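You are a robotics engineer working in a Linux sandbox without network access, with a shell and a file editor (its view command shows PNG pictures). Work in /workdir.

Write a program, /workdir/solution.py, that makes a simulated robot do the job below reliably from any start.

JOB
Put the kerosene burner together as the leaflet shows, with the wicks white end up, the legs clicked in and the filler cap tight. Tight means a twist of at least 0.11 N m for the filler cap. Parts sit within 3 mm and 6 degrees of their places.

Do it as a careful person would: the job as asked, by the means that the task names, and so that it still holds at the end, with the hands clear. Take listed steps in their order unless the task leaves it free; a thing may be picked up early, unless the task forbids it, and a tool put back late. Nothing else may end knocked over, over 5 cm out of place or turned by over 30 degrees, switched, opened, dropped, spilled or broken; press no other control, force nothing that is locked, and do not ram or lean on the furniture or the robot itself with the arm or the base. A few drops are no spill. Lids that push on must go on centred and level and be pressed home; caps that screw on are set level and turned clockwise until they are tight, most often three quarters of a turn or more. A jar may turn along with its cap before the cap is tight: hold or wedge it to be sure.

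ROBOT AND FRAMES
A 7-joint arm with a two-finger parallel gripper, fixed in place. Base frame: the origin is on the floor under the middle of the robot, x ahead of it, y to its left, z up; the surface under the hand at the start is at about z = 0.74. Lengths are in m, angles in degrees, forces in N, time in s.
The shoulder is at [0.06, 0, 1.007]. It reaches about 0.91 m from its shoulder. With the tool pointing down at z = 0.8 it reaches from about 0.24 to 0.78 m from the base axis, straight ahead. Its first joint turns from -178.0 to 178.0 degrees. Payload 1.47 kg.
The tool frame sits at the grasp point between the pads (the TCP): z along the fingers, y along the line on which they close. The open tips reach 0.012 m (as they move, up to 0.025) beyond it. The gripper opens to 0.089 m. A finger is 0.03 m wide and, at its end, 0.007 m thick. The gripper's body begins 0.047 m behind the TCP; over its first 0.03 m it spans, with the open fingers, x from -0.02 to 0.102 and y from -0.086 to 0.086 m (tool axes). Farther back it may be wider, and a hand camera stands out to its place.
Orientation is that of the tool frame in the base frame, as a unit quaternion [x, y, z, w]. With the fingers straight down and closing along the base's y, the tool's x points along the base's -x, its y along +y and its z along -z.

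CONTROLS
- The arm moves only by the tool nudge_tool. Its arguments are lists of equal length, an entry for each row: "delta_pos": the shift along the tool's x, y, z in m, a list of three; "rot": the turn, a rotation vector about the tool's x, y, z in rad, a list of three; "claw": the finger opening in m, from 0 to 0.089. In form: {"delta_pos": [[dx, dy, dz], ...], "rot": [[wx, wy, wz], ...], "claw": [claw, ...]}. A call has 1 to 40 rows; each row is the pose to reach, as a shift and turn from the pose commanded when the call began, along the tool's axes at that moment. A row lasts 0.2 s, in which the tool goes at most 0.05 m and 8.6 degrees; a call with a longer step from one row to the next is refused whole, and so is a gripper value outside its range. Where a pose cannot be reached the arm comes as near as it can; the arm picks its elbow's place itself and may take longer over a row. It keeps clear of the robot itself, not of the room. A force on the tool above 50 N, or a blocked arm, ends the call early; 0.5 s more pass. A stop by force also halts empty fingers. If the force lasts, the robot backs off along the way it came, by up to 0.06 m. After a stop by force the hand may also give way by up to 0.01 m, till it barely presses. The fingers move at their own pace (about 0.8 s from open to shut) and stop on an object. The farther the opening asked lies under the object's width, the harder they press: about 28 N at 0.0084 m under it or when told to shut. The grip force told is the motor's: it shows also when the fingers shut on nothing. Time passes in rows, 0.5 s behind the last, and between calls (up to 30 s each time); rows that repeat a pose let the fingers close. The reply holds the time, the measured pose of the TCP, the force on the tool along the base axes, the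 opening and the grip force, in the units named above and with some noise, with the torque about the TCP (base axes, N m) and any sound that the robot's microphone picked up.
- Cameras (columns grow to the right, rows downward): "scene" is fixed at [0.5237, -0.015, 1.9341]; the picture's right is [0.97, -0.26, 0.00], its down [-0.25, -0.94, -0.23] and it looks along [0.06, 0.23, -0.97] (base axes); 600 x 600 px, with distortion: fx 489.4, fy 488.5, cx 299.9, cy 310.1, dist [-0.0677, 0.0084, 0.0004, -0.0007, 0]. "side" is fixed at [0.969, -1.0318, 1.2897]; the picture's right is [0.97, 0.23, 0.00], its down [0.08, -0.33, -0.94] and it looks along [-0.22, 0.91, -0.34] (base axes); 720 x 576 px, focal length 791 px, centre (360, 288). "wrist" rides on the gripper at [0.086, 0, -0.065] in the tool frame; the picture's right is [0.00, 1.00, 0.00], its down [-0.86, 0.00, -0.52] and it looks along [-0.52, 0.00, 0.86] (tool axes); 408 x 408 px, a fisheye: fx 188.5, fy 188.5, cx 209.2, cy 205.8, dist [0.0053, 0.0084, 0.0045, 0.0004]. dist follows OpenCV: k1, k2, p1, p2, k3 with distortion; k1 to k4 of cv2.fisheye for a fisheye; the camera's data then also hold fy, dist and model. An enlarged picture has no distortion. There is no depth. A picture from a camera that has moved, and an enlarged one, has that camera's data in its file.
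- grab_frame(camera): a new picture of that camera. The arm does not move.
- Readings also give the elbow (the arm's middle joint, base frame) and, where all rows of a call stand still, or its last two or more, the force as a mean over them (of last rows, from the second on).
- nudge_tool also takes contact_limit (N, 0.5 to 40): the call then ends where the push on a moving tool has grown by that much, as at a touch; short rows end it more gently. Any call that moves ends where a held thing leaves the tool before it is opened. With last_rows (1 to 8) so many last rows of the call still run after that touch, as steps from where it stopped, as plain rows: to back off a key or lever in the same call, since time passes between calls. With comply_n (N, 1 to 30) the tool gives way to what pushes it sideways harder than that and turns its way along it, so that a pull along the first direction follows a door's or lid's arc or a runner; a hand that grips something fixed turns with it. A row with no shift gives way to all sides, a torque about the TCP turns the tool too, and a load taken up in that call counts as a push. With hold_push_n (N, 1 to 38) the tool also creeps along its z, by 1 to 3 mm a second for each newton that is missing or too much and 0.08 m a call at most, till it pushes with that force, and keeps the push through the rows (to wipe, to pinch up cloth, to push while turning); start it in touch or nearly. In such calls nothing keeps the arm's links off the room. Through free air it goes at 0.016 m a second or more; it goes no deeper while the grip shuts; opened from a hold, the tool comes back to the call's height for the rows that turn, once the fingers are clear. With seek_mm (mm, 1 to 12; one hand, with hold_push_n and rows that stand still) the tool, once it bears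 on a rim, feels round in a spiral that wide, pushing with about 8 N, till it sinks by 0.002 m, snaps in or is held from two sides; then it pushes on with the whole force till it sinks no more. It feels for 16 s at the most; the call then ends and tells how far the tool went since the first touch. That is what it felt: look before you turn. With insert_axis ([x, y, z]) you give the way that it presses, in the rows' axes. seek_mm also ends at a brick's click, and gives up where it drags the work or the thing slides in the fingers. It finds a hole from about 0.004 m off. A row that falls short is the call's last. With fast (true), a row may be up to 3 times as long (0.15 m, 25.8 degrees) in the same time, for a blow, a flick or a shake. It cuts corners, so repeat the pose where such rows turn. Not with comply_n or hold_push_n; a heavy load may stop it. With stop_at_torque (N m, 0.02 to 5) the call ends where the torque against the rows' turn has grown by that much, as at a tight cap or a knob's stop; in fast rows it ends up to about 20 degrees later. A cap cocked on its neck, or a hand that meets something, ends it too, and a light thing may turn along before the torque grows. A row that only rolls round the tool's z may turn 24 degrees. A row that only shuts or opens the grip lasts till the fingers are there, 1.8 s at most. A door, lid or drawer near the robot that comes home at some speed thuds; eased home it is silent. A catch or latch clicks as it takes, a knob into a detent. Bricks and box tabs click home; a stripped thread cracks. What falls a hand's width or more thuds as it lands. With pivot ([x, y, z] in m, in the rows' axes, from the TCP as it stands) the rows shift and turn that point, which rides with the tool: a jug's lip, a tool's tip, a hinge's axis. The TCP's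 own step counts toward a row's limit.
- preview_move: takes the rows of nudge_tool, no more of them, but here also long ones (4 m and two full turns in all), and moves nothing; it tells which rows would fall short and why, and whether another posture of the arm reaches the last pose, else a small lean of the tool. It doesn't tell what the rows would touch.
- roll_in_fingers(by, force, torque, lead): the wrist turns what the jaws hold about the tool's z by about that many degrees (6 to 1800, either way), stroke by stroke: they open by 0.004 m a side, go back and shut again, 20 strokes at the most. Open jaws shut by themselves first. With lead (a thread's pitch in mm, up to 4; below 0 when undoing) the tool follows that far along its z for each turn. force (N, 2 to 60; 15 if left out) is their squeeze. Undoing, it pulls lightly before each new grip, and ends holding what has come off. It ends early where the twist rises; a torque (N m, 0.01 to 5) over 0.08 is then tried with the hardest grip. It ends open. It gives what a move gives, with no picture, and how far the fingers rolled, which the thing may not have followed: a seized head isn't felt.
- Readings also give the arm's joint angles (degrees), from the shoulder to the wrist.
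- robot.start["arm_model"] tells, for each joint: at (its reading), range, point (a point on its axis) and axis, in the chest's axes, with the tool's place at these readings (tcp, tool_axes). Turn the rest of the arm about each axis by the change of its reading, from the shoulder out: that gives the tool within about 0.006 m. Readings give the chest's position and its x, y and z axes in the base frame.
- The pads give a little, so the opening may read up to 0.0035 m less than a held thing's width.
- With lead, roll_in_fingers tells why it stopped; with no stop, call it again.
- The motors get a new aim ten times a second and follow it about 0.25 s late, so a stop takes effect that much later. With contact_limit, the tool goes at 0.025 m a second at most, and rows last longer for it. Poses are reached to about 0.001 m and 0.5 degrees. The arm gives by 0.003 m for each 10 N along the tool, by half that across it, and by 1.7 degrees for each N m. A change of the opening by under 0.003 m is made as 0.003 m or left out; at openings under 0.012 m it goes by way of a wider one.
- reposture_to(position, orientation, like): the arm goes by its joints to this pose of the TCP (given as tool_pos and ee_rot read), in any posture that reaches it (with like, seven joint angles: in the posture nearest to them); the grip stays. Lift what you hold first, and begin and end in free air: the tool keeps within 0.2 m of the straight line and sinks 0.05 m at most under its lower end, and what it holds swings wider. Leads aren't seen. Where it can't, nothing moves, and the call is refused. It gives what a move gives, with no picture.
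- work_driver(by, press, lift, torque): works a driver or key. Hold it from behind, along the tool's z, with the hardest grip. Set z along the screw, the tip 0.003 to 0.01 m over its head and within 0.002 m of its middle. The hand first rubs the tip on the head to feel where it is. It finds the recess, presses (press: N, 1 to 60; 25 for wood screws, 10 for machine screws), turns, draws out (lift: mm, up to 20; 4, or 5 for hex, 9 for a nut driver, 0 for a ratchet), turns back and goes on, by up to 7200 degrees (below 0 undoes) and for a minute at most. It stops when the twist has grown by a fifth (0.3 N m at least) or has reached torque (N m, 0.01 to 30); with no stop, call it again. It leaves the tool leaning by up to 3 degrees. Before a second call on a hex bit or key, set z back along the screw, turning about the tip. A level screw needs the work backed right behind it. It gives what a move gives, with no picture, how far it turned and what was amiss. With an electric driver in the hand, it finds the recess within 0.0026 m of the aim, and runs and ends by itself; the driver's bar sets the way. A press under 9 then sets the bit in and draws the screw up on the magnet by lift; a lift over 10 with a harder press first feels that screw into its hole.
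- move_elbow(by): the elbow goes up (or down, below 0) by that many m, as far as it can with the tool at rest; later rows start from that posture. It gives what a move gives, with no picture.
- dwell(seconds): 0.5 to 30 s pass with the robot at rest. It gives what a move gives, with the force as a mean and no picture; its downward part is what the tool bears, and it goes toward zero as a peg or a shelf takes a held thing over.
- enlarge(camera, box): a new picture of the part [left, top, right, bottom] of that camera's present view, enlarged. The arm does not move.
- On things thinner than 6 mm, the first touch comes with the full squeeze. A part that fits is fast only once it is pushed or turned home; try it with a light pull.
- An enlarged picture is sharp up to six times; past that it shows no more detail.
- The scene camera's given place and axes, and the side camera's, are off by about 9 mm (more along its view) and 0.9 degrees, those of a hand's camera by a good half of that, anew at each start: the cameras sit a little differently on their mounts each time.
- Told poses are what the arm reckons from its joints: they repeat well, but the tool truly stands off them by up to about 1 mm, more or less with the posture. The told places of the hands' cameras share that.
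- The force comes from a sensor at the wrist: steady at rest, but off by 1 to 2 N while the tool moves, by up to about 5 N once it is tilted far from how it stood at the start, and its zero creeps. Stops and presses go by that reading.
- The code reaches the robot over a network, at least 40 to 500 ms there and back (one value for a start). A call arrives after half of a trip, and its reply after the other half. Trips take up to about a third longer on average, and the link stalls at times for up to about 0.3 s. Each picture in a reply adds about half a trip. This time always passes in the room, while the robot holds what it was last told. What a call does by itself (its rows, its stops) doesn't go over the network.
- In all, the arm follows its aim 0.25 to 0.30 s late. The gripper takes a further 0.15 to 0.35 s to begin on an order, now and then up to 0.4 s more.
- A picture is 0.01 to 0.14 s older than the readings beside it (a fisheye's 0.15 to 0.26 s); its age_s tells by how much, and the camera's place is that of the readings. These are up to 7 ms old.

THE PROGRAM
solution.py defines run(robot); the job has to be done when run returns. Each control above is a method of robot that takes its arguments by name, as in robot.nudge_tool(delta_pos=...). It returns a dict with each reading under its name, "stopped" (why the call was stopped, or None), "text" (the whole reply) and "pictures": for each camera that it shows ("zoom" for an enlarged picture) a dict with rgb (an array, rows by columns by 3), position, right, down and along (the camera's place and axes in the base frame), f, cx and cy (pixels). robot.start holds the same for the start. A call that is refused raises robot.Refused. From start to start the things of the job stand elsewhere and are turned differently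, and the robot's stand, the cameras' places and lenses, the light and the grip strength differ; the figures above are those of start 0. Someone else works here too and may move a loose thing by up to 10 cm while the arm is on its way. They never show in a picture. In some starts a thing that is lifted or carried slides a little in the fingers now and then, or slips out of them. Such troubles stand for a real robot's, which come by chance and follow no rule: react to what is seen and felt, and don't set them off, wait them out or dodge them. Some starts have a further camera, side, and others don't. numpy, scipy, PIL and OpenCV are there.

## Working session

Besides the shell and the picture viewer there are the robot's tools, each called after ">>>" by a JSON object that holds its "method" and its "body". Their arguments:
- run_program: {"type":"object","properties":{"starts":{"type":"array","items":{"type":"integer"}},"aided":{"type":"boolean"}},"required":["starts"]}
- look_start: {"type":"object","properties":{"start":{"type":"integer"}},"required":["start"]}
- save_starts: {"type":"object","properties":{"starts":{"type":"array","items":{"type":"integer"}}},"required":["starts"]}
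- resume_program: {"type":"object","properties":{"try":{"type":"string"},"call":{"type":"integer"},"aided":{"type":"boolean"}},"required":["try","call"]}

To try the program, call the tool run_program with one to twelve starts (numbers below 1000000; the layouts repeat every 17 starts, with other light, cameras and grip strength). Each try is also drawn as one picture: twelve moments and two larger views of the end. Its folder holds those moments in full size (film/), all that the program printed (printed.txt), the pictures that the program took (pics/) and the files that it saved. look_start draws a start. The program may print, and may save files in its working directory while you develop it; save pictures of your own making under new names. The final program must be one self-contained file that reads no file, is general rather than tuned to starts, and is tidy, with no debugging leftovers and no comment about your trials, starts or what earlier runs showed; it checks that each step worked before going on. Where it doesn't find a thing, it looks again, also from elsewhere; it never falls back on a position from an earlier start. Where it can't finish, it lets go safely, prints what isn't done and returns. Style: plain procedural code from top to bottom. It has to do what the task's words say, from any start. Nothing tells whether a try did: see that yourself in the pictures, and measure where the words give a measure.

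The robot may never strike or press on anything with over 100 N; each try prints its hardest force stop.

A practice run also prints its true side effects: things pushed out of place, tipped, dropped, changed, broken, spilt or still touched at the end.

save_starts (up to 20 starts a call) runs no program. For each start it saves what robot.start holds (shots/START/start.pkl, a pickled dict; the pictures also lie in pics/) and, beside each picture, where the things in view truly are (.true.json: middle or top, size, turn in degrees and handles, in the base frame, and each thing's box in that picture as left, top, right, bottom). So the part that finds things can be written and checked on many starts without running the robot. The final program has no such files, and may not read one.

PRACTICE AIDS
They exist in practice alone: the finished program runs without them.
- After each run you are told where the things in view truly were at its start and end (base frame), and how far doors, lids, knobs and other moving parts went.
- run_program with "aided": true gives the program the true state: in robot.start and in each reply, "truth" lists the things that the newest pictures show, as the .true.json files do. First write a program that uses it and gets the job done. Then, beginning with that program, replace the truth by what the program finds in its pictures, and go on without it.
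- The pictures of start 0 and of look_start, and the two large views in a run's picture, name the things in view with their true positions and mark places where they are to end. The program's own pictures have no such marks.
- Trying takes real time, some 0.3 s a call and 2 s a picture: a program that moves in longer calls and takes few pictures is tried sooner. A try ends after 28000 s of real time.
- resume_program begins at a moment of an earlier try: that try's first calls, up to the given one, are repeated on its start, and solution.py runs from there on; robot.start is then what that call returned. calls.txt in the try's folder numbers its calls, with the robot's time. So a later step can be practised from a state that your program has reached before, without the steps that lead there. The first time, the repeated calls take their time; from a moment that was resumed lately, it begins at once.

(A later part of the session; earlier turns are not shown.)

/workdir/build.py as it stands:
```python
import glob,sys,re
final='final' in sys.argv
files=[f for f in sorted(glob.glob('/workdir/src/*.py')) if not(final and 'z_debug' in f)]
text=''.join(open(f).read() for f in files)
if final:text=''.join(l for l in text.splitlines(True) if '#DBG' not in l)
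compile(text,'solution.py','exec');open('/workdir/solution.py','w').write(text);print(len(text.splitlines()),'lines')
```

View /workdir/runs/022_start111/film.png

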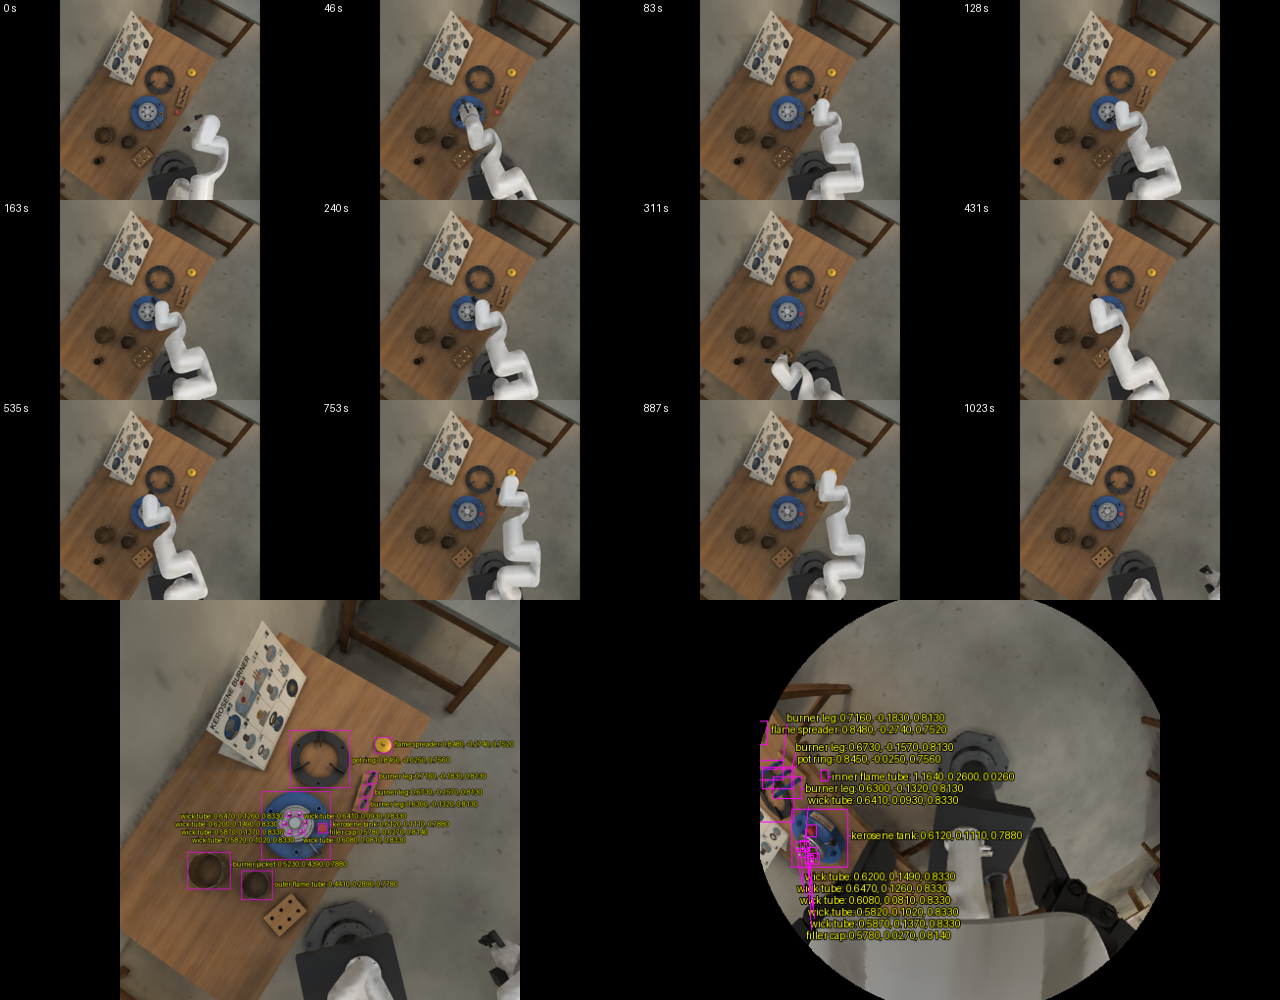

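```bash
cd /workdir; ls runs/022_start111 runs/022_start111/film; ls runs/022_start111/pics | sed -n 40,75p | tr '\n' ' '; grep -n -v nudge_tool runs/022_start111/calls.txt | sed -n 66,125p | cut -d: -f2 | tr '\n' ';'
```

```text
runs/022_start111:
calls.txt
film
film.png
pics
printed.txt
solution.py

runs/022_start111/film:
00_0s.png
01_46s.png
02_83s.png
03_128s.png
04_163s.png
05_240s.png
06_311s.png
07_431s.png
08_535s.png
09_753s.png
10_887s.png
11_1023s.png
113_zoom.png 117_zoom.json 117_zoom.png 120_zoom.json 120_zoom.png 128_zoom.json 128_zoom.png 130_zoom.json 130_zoom.png 138_zoom.json 138_zoom.png 142_zoom.json 142_zoom.png 145_zoom.json 145_zoom.png 153_zoom.json 153_zoom.png 155_zoom.json 155_zoom.png 162_zoom.json 162_zoom.png 167_zoom.json 167_zoom.png 169_zoom.json 169_zoom.png 177_zoom.json 177_zoom.png 179_zoom.json 179_zoom.png 187_zoom.json 187_zoom.png 192_zoom.json 192_zoom.png 194_zoom.json 194_zoom.png 202_zoom.json 239 604.3 s enlarge;241 613.8 s reposture_to;242 614.2 s enlarge;244 622.3 s reposture_to;251 642.7 s reposture_to;253 651.9 s reposture_to;256 658.7 s reposture_to;257 659.1 s enlarge;258 659.8 s enlarge;259 660.4 s enlarge;260 661.1 s enlarge;263 680.0 s enlarge;265 684.6 s enlarge;267 689.1 s enlarge;269 693.7 s enlarge;271 698.3 s enlarge;273 702.8 s enlarge;275 707.3 s enlarge;277 711.9 s enlarge;279 716.7 s enlarge;281 721.6 s enlarge;283 726.4 s enlarge;285 731.0 s enlarge;287 740.2 s reposture_to;288 740.7 s enlarge;290 748.1 s reposture_to;291 748.5 s enlarge;293 754.1 s reposture_to;294 754.5 s enlarge;296 760.9 s reposture_to;297 761.3 s enlarge;299 770.1 s reposture_to;300 770.5 s enlarge;302 777.6 s reposture_to;303 778.0 s enlarge;305 783.8 s reposture_to;306 784.2 s enlarge;307 784.9 s enlarge;308 785.5 s enlarge;309 786.2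 s enlarge;312 805.4 s enlarge;314 810.7 s enlarge;316 815.2 s enlarge;318 819.7 s enlarge;320 824.4 s enlarge;322 829.0 s enlarge;324 833.5 s enlarge;326 838.1 s enlarge;328 842.9 s enlarge;330 847.7 s enlarge;332 852.5 s enlarge;334 857.2 s enlarge;336 866.5 s reposture_to;337 866.9 s enlarge;339 875.0 s reposture_to;340 875.4 s enlarge;342 881.5 s reposture_to;343 882.0 s enlarge;345 888.4 s reposture_to;346 888.8 s enlarge;
```

```bash
cd /workdir && python3 build.py && sed -n 196,245p runs/022_start111/calls.txt | awk '{printf "%s %s %s; ",$1,$2,substr($4,1,4)}'
```

```text
1840 lines
196 497.4 nudg; 197 497.8 enla; 198 501.9 nudg; 199 506.7 nudg; 200 508.0 repo; 201 508.4 enla; 202 514.5 nudg; 203 515.0 enla; 204 516.9 nudg; 205 519.9 nudg; 206 521.9 nudg; 207 524.5 nudg; 208 527.1 nudg; 209 532.3 nudg; 210 532.8 enla; 211 535.0 nudg; 212 535.4 enla; 213 537.3 nudg; 214 542.1 nudg; 215 543.9 nudg; 216 545.7 nudg; 217 547.3 nudg; 218 549.3 nudg; 219 549.7 enla; 220 551.8 nudg; 221 558.0 nudg; 222 559.4 repo; 223 559.8 enla; 224 563.7 nudg; 225 564.1 enla; 226 566.5 nudg; 227 569.7 nudg; 228 572.2 nudg; 229 575.1 nudg; 230 577.1 nudg; 231 580.9 repo; 232 581.4 enla; 233 582.0 enla; 234 582.6 enla; 235 583.2 enla; 236 595.8 nudg; 237 601.5 nudg; 238 603.8 repo; 239 604.3 enla; 240 612.3 nudg; 241 613.8 repo; 242 614.2 enla; 243 620.8 nudg; 244 622.3 repo; 245 627.0 nudg; 
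```

>>> {"method": "run_program", "body": {"starts": [107,111,114], "aided": true}}

```text
start 107: the program ran to its end; ended at 799 s after 410 calls; force stops 0; side effects: none; picture: runs/023_start107/film.png
truly, at the start (base frame, m): kerosene tank middle [0.578, 0.25, 0.788], turned -48.0 degrees; wick tube middle [0.261, 0.317, 0.771], turned -40.0 degrees; wick tube middle [0.293, 0.29, 0.771], turned -40.0 degrees; wick tube middle [0.326, 0.263, 0.771], turned -40.0 degrees; wick tube middle [0.288, 0.349, 0.771], turned -40.0 degrees; wick tube middle [0.32, 0.322, 0.771], turned -40.0 degrees; wick tube middle [0.352, 0.295, 0.771], turned -40.0 degrees; inner flame tube middle [0.286, 0.457, 0.775], turned 137.0 degrees; outer flame tube middle [0.521, 0.49, 0.778], turned -112.0 degrees; burner jacket middle [0.422, 0.657, 0.788], turned -38.0 degrees; flame spreader middle [0.772, -0.171, 0.752], turned -89.0 degrees; pot ring middle [0.824, 0.102, 0.756], turned -48.0 degrees; burner leg middle [0.604, 0.029, 0.813], turned -42.0 degrees; burner leg middle [0.641, -0.004, 0.813], turned -42.0 degrees; burner leg middle [0.678, -0.038, 0.813], turned -42.0 degrees; filler cap middle [0.725, -0.083, 0.748], turned 76.0 degrees
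truly, at the end (base frame, m): kerosene tank middle [0.578, 0.25, 0.788], turned -48.0 degrees; wick tube middle [0.591, 0.285, 0.833], turned -134.0 degrees; wick tube middle [0.603, 0.227, 0.833], turned -102.0 degrees; wick tube middle [0.614, 0.259, 0.833], turned -27.0 degrees; wick tube middle [0.569, 0.22, 0.833], turned -119.0 degrees; wick tube middle [0.557, 0.278, 0.833], turned -109.0 degrees; wick tube middle [0.546, 0.246, 0.833], turned -28.0 degrees; inner flame tube middle [0.58, 0.253, 0.865], turned 96.0 degrees; outer flame tube middle [0.581, 0.253, 0.862], turned -134.0 degrees; burner jacket middle [0.581, 0.252, 0.866], turned 0.0 degrees; flame spreader middle [0.58, 0.253, 0.905], turned -49.0 degrees; pot ring middle [0.58, 0.253, 0.941], turned -48.0 degrees; burner leg middle [0.653, 0.317, 0.869], turned -18.0 degrees; burner leg middle [0.6, 0.158, 0.869], turned -33.0 degrees; burner leg middle [0.489, 0.283, 0.869], turned -11.0 degrees; filler cap middle [0.531, 0.171, 0.814], turned 168.0 degrees
Mishap: the flame spreader slipped out of the fingers.
The burner is put together.
fitted 15 time 799.0

start 111: the program ran to its end; ended at 945 s after 394 calls; force stops 0; side effects: none; picture: runs/023_start111/film.png
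truly, at the start (base frame, m): kerosene tank middle [0.611, 0.111, 0.788], turned -40.0 degrees; wick tube middle [0.279, 0.243, 0.771], turned -60.0 degrees; wick tube middle [0.3, 0.207, 0.771], turned -60.0 degrees; wick tube middle [0.321, 0.17, 0.771], turned -60.0 degrees; wick tube middle [0.316, 0.264, 0.771], turned -60.0 degrees; wick tube middle [0.337, 0.228, 0.771], turned -60.0 degrees; wick tube middle [0.357, 0.191, 0.771], turned -60.0 degrees; inner flame tube middle [0.36, 0.514, 0.775], turned -58.0 degrees; outer flame tube middle [0.441, 0.289, 0.778], turned 122.0 degrees; burner jacket middle [0.523, 0.439, 0.788], turned 38.0 degrees; flame spreader middle [0.848, -0.274, 0.752], turned 68.0 degrees; pot ring middle [0.845, -0.025, 0.756], turned -46.0 degrees; burner leg middle [0.63, -0.132, 0.813], turned -31.0 degrees; burner leg middle [0.673, -0.157, 0.813], turned -31.0 degrees; burner leg middle [0.716, -0.183, 0.813], turned -31.0 degrees; filler cap middle [0.574, -0.091, 0.748], turned 62.0 degrees
truly, at the end (base frame, m): kerosene tank middle [0.612, 0.111, 0.788], turned -39.0 degrees; wick tube middle [0.62, 0.149, 0.833], turned -130.0 degrees; wick tube middle [0.646, 0.126, 0.833], turned -22.0 degrees; wick tube middle [0.641, 0.093, 0.833], turned -129.0 degrees; wick tube middle [0.608, 0.081, 0.833], turned -114.0 degrees; wick tube middle [0.582, 0.102, 0.833], turned -68.0 degrees; wick tube middle [0.587, 0.137, 0.833], turned -77.0 degrees; inner flame tube middle [0.615, 0.114, 0.865], turned -105.0 degrees; outer flame tube middle [0.615, 0.115, 0.862], turned 91.0 degrees; burner jacket middle [0.615, 0.113, 0.866], turned 1.0 degrees; flame spreader middle [0.615, 0.113, 0.905], turned 97.0 degrees; pot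 ring middle [0.615, 0.114, 0.941], turned -40.0 degrees; burner leg middle [0.676, 0.189, 0.869], turned 1.0 degrees; burner leg middle [0.649, 0.024, 0.869], turned -3.0 degrees; burner leg middle [0.519, 0.13, 0.869], turned 7.0 degrees; filler cap middle [0.578, 0.027, 0.814], turned 126.0 degrees
The burner is put together.
fitted 15 time 944.9

start 114: the program ran to its end; ended at 897 s after 393 calls; force stops 0; side effects: none; picture: runs/023_start114/film.png
truly, at the start (base frame, m): kerosene tank middle [0.647, 0.131, 0.788], turned -35.0 degrees; wick tube middle [0.316, 0.267, 0.771], turned -43.0 degrees; wick tube middle [0.347, 0.238, 0.771], turned -43.0 degrees; wick tube middle [0.377, 0.21, 0.771], turned -43.0 degrees; wick tube middle [0.345, 0.298, 0.771], turned -43.0 degrees; wick tube middle [0.375, 0.269, 0.771], turned -43.0 degrees; wick tube middle [0.406, 0.24, 0.771], turned -43.0 degrees; inner flame tube middle [0.357, 0.399, 0.775], turned 89.0 degrees; outer flame tube middle [0.526, 0.334, 0.778], turned 177.0 degrees; burner jacket middle [0.426, 0.52, 0.788], turned 117.0 degrees; flame spreader middle [0.848, -0.278, 0.752], turned 68.0 degrees; pot ring middle [0.881, -0.066, 0.756], turned -133.0 degrees; burner leg middle [0.673, -0.141, 0.813], turned -52.0 degrees; burner leg middle [0.704, -0.18, 0.813], turned -52.0 degrees; burner leg middle [0.735, -0.219, 0.813], turned -52.0 degrees; filler cap middle [0.567, -0.05, 0.748], turned 69.0 degrees
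truly, at the end (base frame, m): kerosene tank middle [0.647, 0.131, 0.788], turned -35.0 degrees; wick tube middle [0.678, 0.114, 0.833], turned -162.0 degrees; wick tube middle [0.68, 0.148, 0.833], turned -17.0 degrees; wick tube middle [0.653, 0.169, 0.833], turned -94.0 degrees; wick tube middle [0.621, 0.153, 0.833], turned -27.0 degrees; wick tube middle [0.618, 0.119, 0.833], turned 27.0 degrees; wick tube middle [0.646, 0.099, 0.833], turned -85.0 degrees; inner flame tube middle [0.649, 0.133, 0.865], turned 43.0 degrees; outer flame tube middle [0.65, 0.134, 0.862], turned 152.0 degrees; burner jacket middle [0.649, 0.133, 0.866], turned 73.0 degrees; flame spreader middle [0.649, 0.134, 0.905], turned 44.0 degrees; pot ring middle [0.649, 0.133, 0.941], turned -35.0 degrees; burner leg middle [0.705, 0.214, 0.869], turned -24.0 degrees; burner leg middle [0.69, 0.046, 0.869], turned -49.0 degrees; burner leg middle [0.553, 0.142, 0.869], turned -20.0 degrees; filler cap middle [0.62, 0.044, 0.814], turned 126.0 degrees
The burner is put together.
fitted 15 time 896.9
```

```bash
cd /workdir && sed -n 243,258p runs/022_start111/calls.txt | awk '{printf "%s %s %s; ",$1,$2,substr($4,1,4)}'; cd runs/022_start111/pics && python3 - <<'EOF'
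import cv2,numpy as np
ims=[cv2.resize(cv2.imread(f'{n}_zoom.png'),(420,420)) for n in (225,233,239,242,258)]
for im,n in zip(ims,(225,233,239,242,258)):cv2.putText(im,str(n),(3,20),0,.7,(0,255,255),2)
cv2.imwrite('/workdir/v/a.png',np.vstack([np.hstack(ims[:3]),np.hstack(ims[3:]+[ims[0]*0])]))
EOF
```

```text
243 620.8 nudg; 244 622.3 repo; 245 627.0 nudg; 246 630.5 nudg; 247 632.9 nudg; 248 635.3 nudg; 249 637.9 nudg; 250 641.5 nudg; 251 642.7 repo; 252 650.3 nudg; 253 651.9 repo; 254 654.4 nudg; 255 655.8 nudg; 256 658.7 repo; 257 659.1 enla; 258 659.8 enla; [ WARN:0@0.021] global loadsave.cpp:275 findDecoder imread_('225_zoom.png'): can't open/read file: check file path/integrity
Traceback (most recent call last):
  File "<stdin>", line 2, in <module>
cv2.error: OpenCV(4.12.0) /io/opencv/modules/imgproc/src/resize.cpp:4208: error: (-215:Assertion failed) !ssize.empty() in function 'resize'
```

View /workdir/v/a.png

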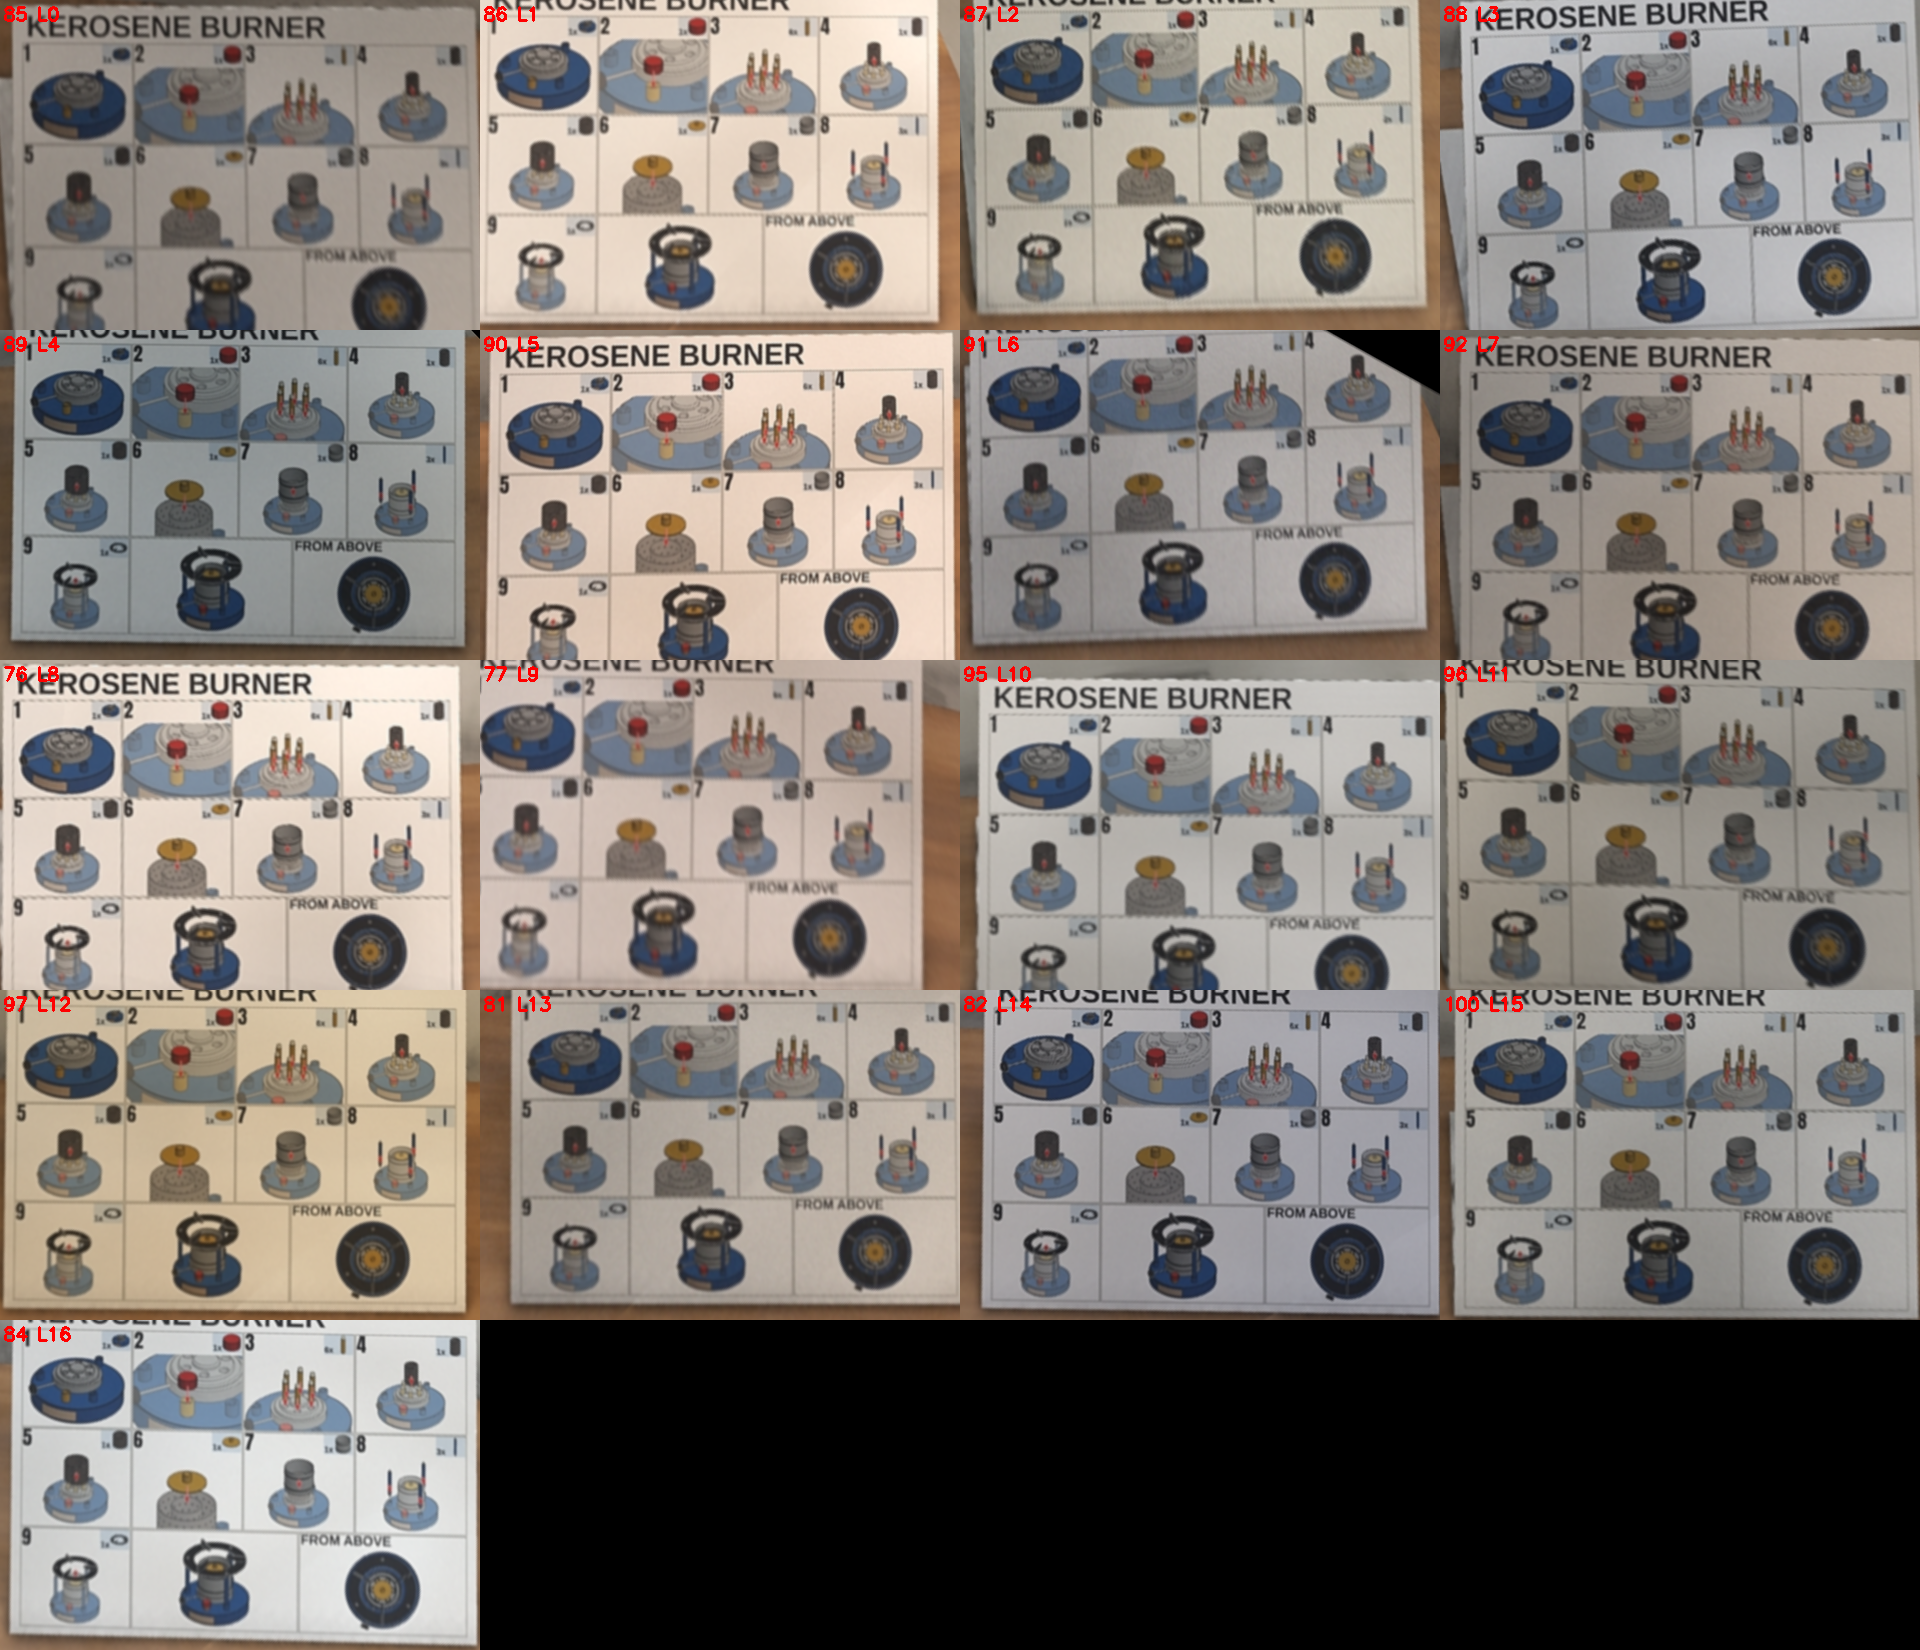

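```bash
cd /workdir && ls runs/022_start111/pics/*.png | tail -1; cat > solution.py <<'EOF'
import cv2, numpy as np
def run(robot):
    s = robot.start
    print({k: s[k] for k in ('time_s', 'tool_pos', 'ee_rot', 'finger_gap', 'wrist_force', 'joint angles', 'stopped') if k in s})
    r = robot.grab_frame(camera='wrist')
    print([t for t in r.get('truth', []) if 'inner' in t['name']])
    r = robot.grab_frame(camera='scene')
    print([t for t in r.get('truth', []) if 'inner' in t['name']])
EOF
```

```text
runs/022_start111/pics/451_zoom.png
```

>>> {"method": "resume_program", "body": {"try": "022_start111", "call": 254, "aided": true}}

```text
start 111: the program ran to its end; ended at 656 s after 2 calls; force stops 0; side effects: ks inner on the floor; picture: runs/024_start111/film.png
truly, at the start (base frame, m): kerosene tank middle [0.611, 0.111, 0.788], turned -40.0 degrees; wick tube middle [0.279, 0.243, 0.771], turned -60.0 degrees; wick tube middle [0.3, 0.207, 0.771], turned -60.0 degrees; wick tube middle [0.321, 0.17, 0.771], turned -60.0 degrees; wick tube middle [0.316, 0.264, 0.771], turned -60.0 degrees; wick tube middle [0.337, 0.228, 0.771], turned -60.0 degrees; wick tube middle [0.357, 0.191, 0.771], turned -60.0 degrees; inner flame tube middle [0.36, 0.514, 0.775], turned -58.0 degrees; outer flame tube middle [0.441, 0.289, 0.778], turned 122.0 degrees; burner jacket middle [0.523, 0.439, 0.788], turned 38.0 degrees; flame spreader middle [0.848, -0.274, 0.752], turned 68.0 degrees; pot ring middle [0.845, -0.025, 0.756], turned -46.0 degrees; burner leg middle [0.63, -0.132, 0.813], turned -31.0 degrees; burner leg middle [0.673, -0.157, 0.813], turned -31.0 degrees; burner leg middle [0.716, -0.183, 0.813], turned -31.0 degrees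; filler cap middle [0.574, -0.091, 0.748], turned 62.0 degrees
truly, at the end (base frame, m): kerosene tank middle [0.612, 0.111, 0.788], turned -39.0 degrees; wick tube middle [0.62, 0.149, 0.833], turned -129.0 degrees; wick tube middle [0.647, 0.126, 0.833], turned -62.0 degrees; wick tube middle [0.641, 0.093, 0.833], turned -130.0 degrees; wick tube middle [0.608, 0.081, 0.833], turned -114.0 degrees; wick tube middle [0.582, 0.102, 0.833], turned -25.0 degrees; wick tube middle [0.587, 0.137, 0.833], turned -77.0 degrees; inner flame tube middle [0.339, 0.247, 0.036], turned 161.0 degrees; outer flame tube middle [0.441, 0.289, 0.778], turned 122.0 degrees; burner jacket middle [0.523, 0.439, 0.788], turned 38.0 degrees; flame spreader middle [0.848, -0.274, 0.752], turned 68.0 degrees; pot ring middle [0.845, -0.025, 0.756], turned -46.0 degrees; burner leg middle [0.63, -0.132, 0.813], turned -31.0 degrees; burner leg middle [0.673, -0.157, 0.813], turned -31.0 degrees; burner leg middle [0.716, -0.183, 0.813], turned -31.0 degrees; filler cap middle [0.578, 0.027, 0.814], turned 113.0 degrees
{'time_s': 654.4, 'tool_pos': [0.3472, 0.5106, 0.9722], 'ee_rot': [0.923, 0.161, 0.345, -0.057], 'finger_gap': 0.0304, 'wrist_force': [0.5, 0.7, -1.3], 'joint angles': [72.4, 7.6, -4.8, 117.8, -52.7, 37.2, 86.5], 'stopped': 'stopped in row 9: the held thing left the tool; the commanded pose is now the measured one'}
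[{'name': 'inner flame tube', 'centre': [0.03, 0.302, 0.188], 'size': [0.052, 0.052, 0.07], 'yaw': 83.0, 'tilt': 108, 'foot_top_z': [0.148, 0.228]}]
[{'name': 'inner flame tube', 'centre': [0.201, 0.247, 0.059], 'size': [0.052, 0.052, 0.07], 'yaw': 91.0, 'tilt': 137, 'foot_top_z': [0.008, 0.109]}]
```

>>> {"method": "resume_program", "body": {"try": "022_start111", "call": 253, "aided": true}}

```text
start 111: the program ran to its end; ended at 653 s after 2 calls; force stops 0; side effects: ks inner is still touched; picture: runs/025_start111/film.png
truly, at the start (base frame, m): kerosene tank middle [0.611, 0.111, 0.788], turned -40.0 degrees; wick tube middle [0.279, 0.243, 0.771], turned -60.0 degrees; wick tube middle [0.3, 0.207, 0.771], turned -60.0 degrees; wick tube middle [0.321, 0.17, 0.771], turned -60.0 degrees; wick tube middle [0.316, 0.264, 0.771], turned -60.0 degrees; wick tube middle [0.337, 0.228, 0.771], turned -60.0 degrees; wick tube middle [0.357, 0.191, 0.771], turned -60.0 degrees; inner flame tube middle [0.36, 0.514, 0.775], turned -58.0 degrees; outer flame tube middle [0.441, 0.289, 0.778], turned 122.0 degrees; burner jacket middle [0.523, 0.439, 0.788], turned 38.0 degrees; flame spreader middle [0.848, -0.274, 0.752], turned 68.0 degrees; pot ring middle [0.845, -0.025, 0.756], turned -46.0 degrees; burner leg middle [0.63, -0.132, 0.813], turned -31.0 degrees; burner leg middle [0.673, -0.157, 0.813], turned -31.0 degrees; burner leg middle [0.716, -0.183, 0.813], turned -31.0 degrees; filler cap middle [0.574, -0.091, 0.748], turned 62.0 degrees
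truly, at the end (base frame, m): kerosene tank middle [0.612, 0.111, 0.788], turned -39.0 degrees; wick tube middle [0.62, 0.149, 0.833], turned -129.0 degrees; wick tube middle [0.647, 0.126, 0.833], turned -62.0 degrees; wick tube middle [0.641, 0.093, 0.833], turned -130.0 degrees; wick tube middle [0.608, 0.081, 0.833], turned -114.0 degrees; wick tube middle [0.582, 0.102, 0.833], turned -25.0 degrees; wick tube middle [0.587, 0.137, 0.833], turned -77.0 degrees; inner flame tube middle [0.336, 0.507, 0.954], turned 148.0 degrees; outer flame tube middle [0.441, 0.289, 0.778], turned 122.0 degrees; burner jacket middle [0.523, 0.439, 0.788], turned 38.0 degrees; flame spreader middle [0.848, -0.274, 0.752], turned 68.0 degrees; pot ring middle [0.845, -0.025, 0.756], turned -46.0 degrees; burner leg middle [0.63, -0.132, 0.813], turned -31.0 degrees; burner leg middle [0.673, -0.157, 0.813], turned -31.0 degrees; burner leg middle [0.716, -0.183, 0.813], turned -31.0 degrees; filler cap middle [0.578, 0.027, 0.814], turned 113.0 degrees
{'time_s': 651.9, 'tool_pos': [0.3462, 0.5103, 0.9835], 'ee_rot': [0.986, 0.169, -0.002, -0.001], 'finger_gap': 0.0511, 'wrist_force': [-0.5, -0.2, -0.1], 'joint angles': [59.5, 22.2, 1.3, 85.2, -0.2, 72.6, 41.4], 'stopped': None}
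[{'name': 'inner flame tube', 'centre': [0.336, 0.507, 0.954], 'size': [0.052, 0.052, 0.07], 'yaw': 148.0, 'tilt': 45, 'foot_top_z': [0.903, 1.004]}]
[{'name': 'inner flame tube', 'centre': [0.336, 0.507, 0.953], 'size': [0.052, 0.052, 0.07], 'yaw': 148.0, 'tilt': 45, 'foot_top_z': [0.903, 1.004]}]
```

>>> {"method": "resume_program", "body": {"try": "022_start111", "call": 247, "aided": true}}

```text
start 111: the program ran to its end; ended at 634 s after 2 calls; force stops 0; side effects: ks inner is still touched; picture: runs/026_start111/film.png
truly, at the start (base frame, m): kerosene tank middle [0.611, 0.111, 0.788], turned -40.0 degrees; wick tube middle [0.279, 0.243, 0.771], turned -60.0 degrees; wick tube middle [0.3, 0.207, 0.771], turned -60.0 degrees; wick tube middle [0.321, 0.17, 0.771], turned -60.0 degrees; wick tube middle [0.316, 0.264, 0.771], turned -60.0 degrees; wick tube middle [0.337, 0.228, 0.771], turned -60.0 degrees; wick tube middle [0.357, 0.191, 0.771], turned -60.0 degrees; inner flame tube middle [0.36, 0.514, 0.775], turned -58.0 degrees; outer flame tube middle [0.441, 0.289, 0.778], turned 122.0 degrees; burner jacket middle [0.523, 0.439, 0.788], turned 38.0 degrees; flame spreader middle [0.848, -0.274, 0.752], turned 68.0 degrees; pot ring middle [0.845, -0.025, 0.756], turned -46.0 degrees; burner leg middle [0.63, -0.132, 0.813], turned -31.0 degrees; burner leg middle [0.673, -0.157, 0.813], turned -31.0 degrees; burner leg middle [0.716, -0.183, 0.813], turned -31.0 degrees; filler cap middle [0.574, -0.091, 0.748], turned 62.0 degrees
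truly, at the end (base frame, m): kerosene tank middle [0.612, 0.111, 0.788], turned -39.0 degrees; wick tube middle [0.62, 0.149, 0.833], turned -129.0 degrees; wick tube middle [0.647, 0.126, 0.833], turned -62.0 degrees; wick tube middle [0.641, 0.093, 0.833], turned -130.0 degrees; wick tube middle [0.608, 0.081, 0.833], turned -114.0 degrees; wick tube middle [0.582, 0.102, 0.833], turned -25.0 degrees; wick tube middle [0.587, 0.137, 0.833], turned -77.0 degrees; inner flame tube middle [0.305, 0.534, 0.766], turned -109.0 degrees; outer flame tube middle [0.441, 0.289, 0.778], turned 122.0 degrees; burner jacket middle [0.523, 0.439, 0.788], turned 38.0 degrees; flame spreader middle [0.848, -0.274, 0.752], turned 68.0 degrees; pot ring middle [0.845, -0.025, 0.756], turned -46.0 degrees; burner leg middle [0.63, -0.132, 0.813], turned -31.0 degrees; burner leg middle [0.673, -0.157, 0.813], turned -31.0 degrees; burner leg middle [0.716, -0.183, 0.813], turned -31.0 degrees; filler cap middle [0.578, 0.027, 0.814], turned 113.0 degrees
{'time_s': 632.9, 'tool_pos': [0.2785, 0.5434, 0.7793], 'ee_rot': [0.152, 0.911, -0.062, 0.378], 'finger_gap': 0.0511, 'wrist_force': [0.3, 2.9, -1.6], 'joint angles': [87.8, 44.7, -6.6, 91.3, -44.9, 63.6, -50.6], 'stopped': None}
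[{'name': 'inner flame tube', 'centre': [0.305, 0.534, 0.766], 'size': [0.052, 0.052, 0.07], 'yaw': -109.0, 'tilt': 90, 'foot_top_z': [0.729, 0.802]}]
[{'name': 'inner flame tube', 'centre': [0.305, 0.534, 0.766], 'size': [0.052, 0.052, 0.07], 'yaw': -109.0, 'tilt': 90, 'foot_top_z': [0.729, 0.802]}]
```

```bash
cd /workdir && python3 build.py final && cmp solution.py old/final_022.py && echo same_as_022; cat x_drop.py; grep -v nudge_tool runs/022_start114/calls.txt | awk '$1>228 && $1<300{printf "%s %s %s; ",$1,$2,substr($4,1,4)}'; ls runs/022_start114/pics/*.png | sed 's/.*\///;s/_zoom.png//' | tr '\n' ' '
```

```text
1757 lines
same_as_022


def run(robot):
    vars(S).update(robot=robot, mount=np.eye(4), scene_error=np.eye(4), table=TABLE_HEIGHT, hand_tint=None,
                   tank=None, board=None, loose=[], fitted=[], emptied=[], load=None, claw=OPEN, tight=False)
    note(robot.start)
    S.aim = S.at.copy()
    S.camera = inverse(S.at) @ view_of(robot.start['pictures']['wrist']).told
    rng = np.random.default_rng(int(S.at[0, 3] * 1e5))
    persist(learn_camera)
    global COUNTS
    order = [s for s in seats() if s[0] != 'ring']
    order = [order[i] for i in (7, 8, 10, 9, 0, 1, 2, 3, 4, 5, 11, 12, 13)]
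    counts = dict(COUNTS)
    for kind, seat in order:
        try:
            take(kind, seat)
            f = rng.uniform(0.15, 1)
            top = drawn_in(overhead(S.aim, S.load), S.load)
            load = S.load
            if f < 0.5:
                move(between(S.aim, top, f * 2))
                S.load = None
                set_fingers(S.way.hold.width + 0.004)
            else:
                move(top)
                goal = drawn_in(overhead(tool_for(HANDLING[kind].entry), S.load), S.load)
                goal = pose(goal[:3, 3], top[:3, :3])
                rows = glide(top, between(top, goal, 0.6))
                n = int(len(rows) * (f - 0.5) * 1.2)
                S.load = None
                rows = [inverse(S.aim) @ r for r in rows]
                note(robot.nudge_tool(delta_pos=[r[:3, 3].tolist() for r in rows], rot=[turn_vector(r[:3, :3]).tolist() for r in rows],
                                      claw=[0.0 if i < n else S.way.hold.width + 0.004 for i in range(len(rows))]))
                S.aim = S.aim @ rows[-1]
            COUNTS[kind] -= 1
            say('DROP', kind, f, 'foot', (S.at @ load[1])[:3, 3].round(3).tolist(), 'from', S.way.start[:3, 3].round(3).tolist())
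            set_fingers(OPEN)
            move(drawn_in(overhead(S.aim)))
        except Mishap as m:
            say('MISHAP', m)
    COUNTS.update(counts)
    survey()
    truth = robot.grab_frame(camera='scene')['truth']
    LOG[-1]['truth'] = truth
    for t in truth:
        say('END', t['name'], t['centre'], t['tilt'], t['yaw'], t['size'])
    for t in truth:
        c = np.array(t['centre'])
        if t['tilt'] > 20 and c[2] > 0.7:
            try:
                above = drawn_in(pose((c[0], c[1], S.table + 0.17), hand_axes(bearing(c) + rng.uniform(-2, 2))))
                travel(above, OPEN)
                record('fallen ' + t['name'], look(around(c, 0.12, 0.03)), [])
            except Mishap as m:
                say('MISHAP', m)
    finish_log()
231 543.3 enla; 233 545.8 enla; 240 557.8 enla; 243 566.7 repo; 244 567.0 enla; 246 572.6 enla; 253 588.3 repo; 254 588.6 enla; 255 589.1 enla; 256 589.5 enla; 257 590.0 enla; 260 607.0 repo; 261 607.3 enla; 263 614.5 repo; 264 614.9 enla; 266 625.1 repo; 267 625.5 enla; 270 637.6 repo; 271 637.9 enla; 273 643.0 repo; 274 643.3 enla; 275 643.7 enla; 276 644.2 enla; 277 644.7 enla; 279 657.0 repo; 280 657.4 enla; 282 666.7 repo; 283 667.0 enla; 286 678.8 repo; 287 679.1 enla; 289 686.8 repo; 296 706.6 repo; 298 714.1 repo; 000_scene.png 000_side.png 000_wrist.png 002 003 004 006 010 013 017 020 024 027 030 035 038 047 049 058 111 115 118 126 128 136 140 143 151 153 160 165 167 175 177 185 190 192 200 202 209 214 216 224 226 233 238 240 248 250 257 262 264 271 273 281 285 287 296 297 298 299 303 307 310 314 317 318 319 320 324 327 331 355 357 364 366 374 378 380 388 390 397 401 403 411 413 420 424 426 434 436 446 448 455 458 468 470 477 479 490 492 499 501 509 
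```

```bash
cd /workdir/runs/022_start114/pics && python3 - <<'EOF'
import cv2,numpy as np
N=(303,307,310,314,324,327,331,355)
ims=[cv2.resize(cv2.imread(f'{n}_zoom.png'),(340,340)) for n in N]
for im,n in zip(ims,N):cv2.putText(im,str(n),(3,20),0,.7,(0,255,255),2)
cv2.imwrite('/workdir/v/c.png',np.vstack([np.hstack(ims[:4]),np.hstack(ims[4:])]))
EOF
```

```text
(no output)
```

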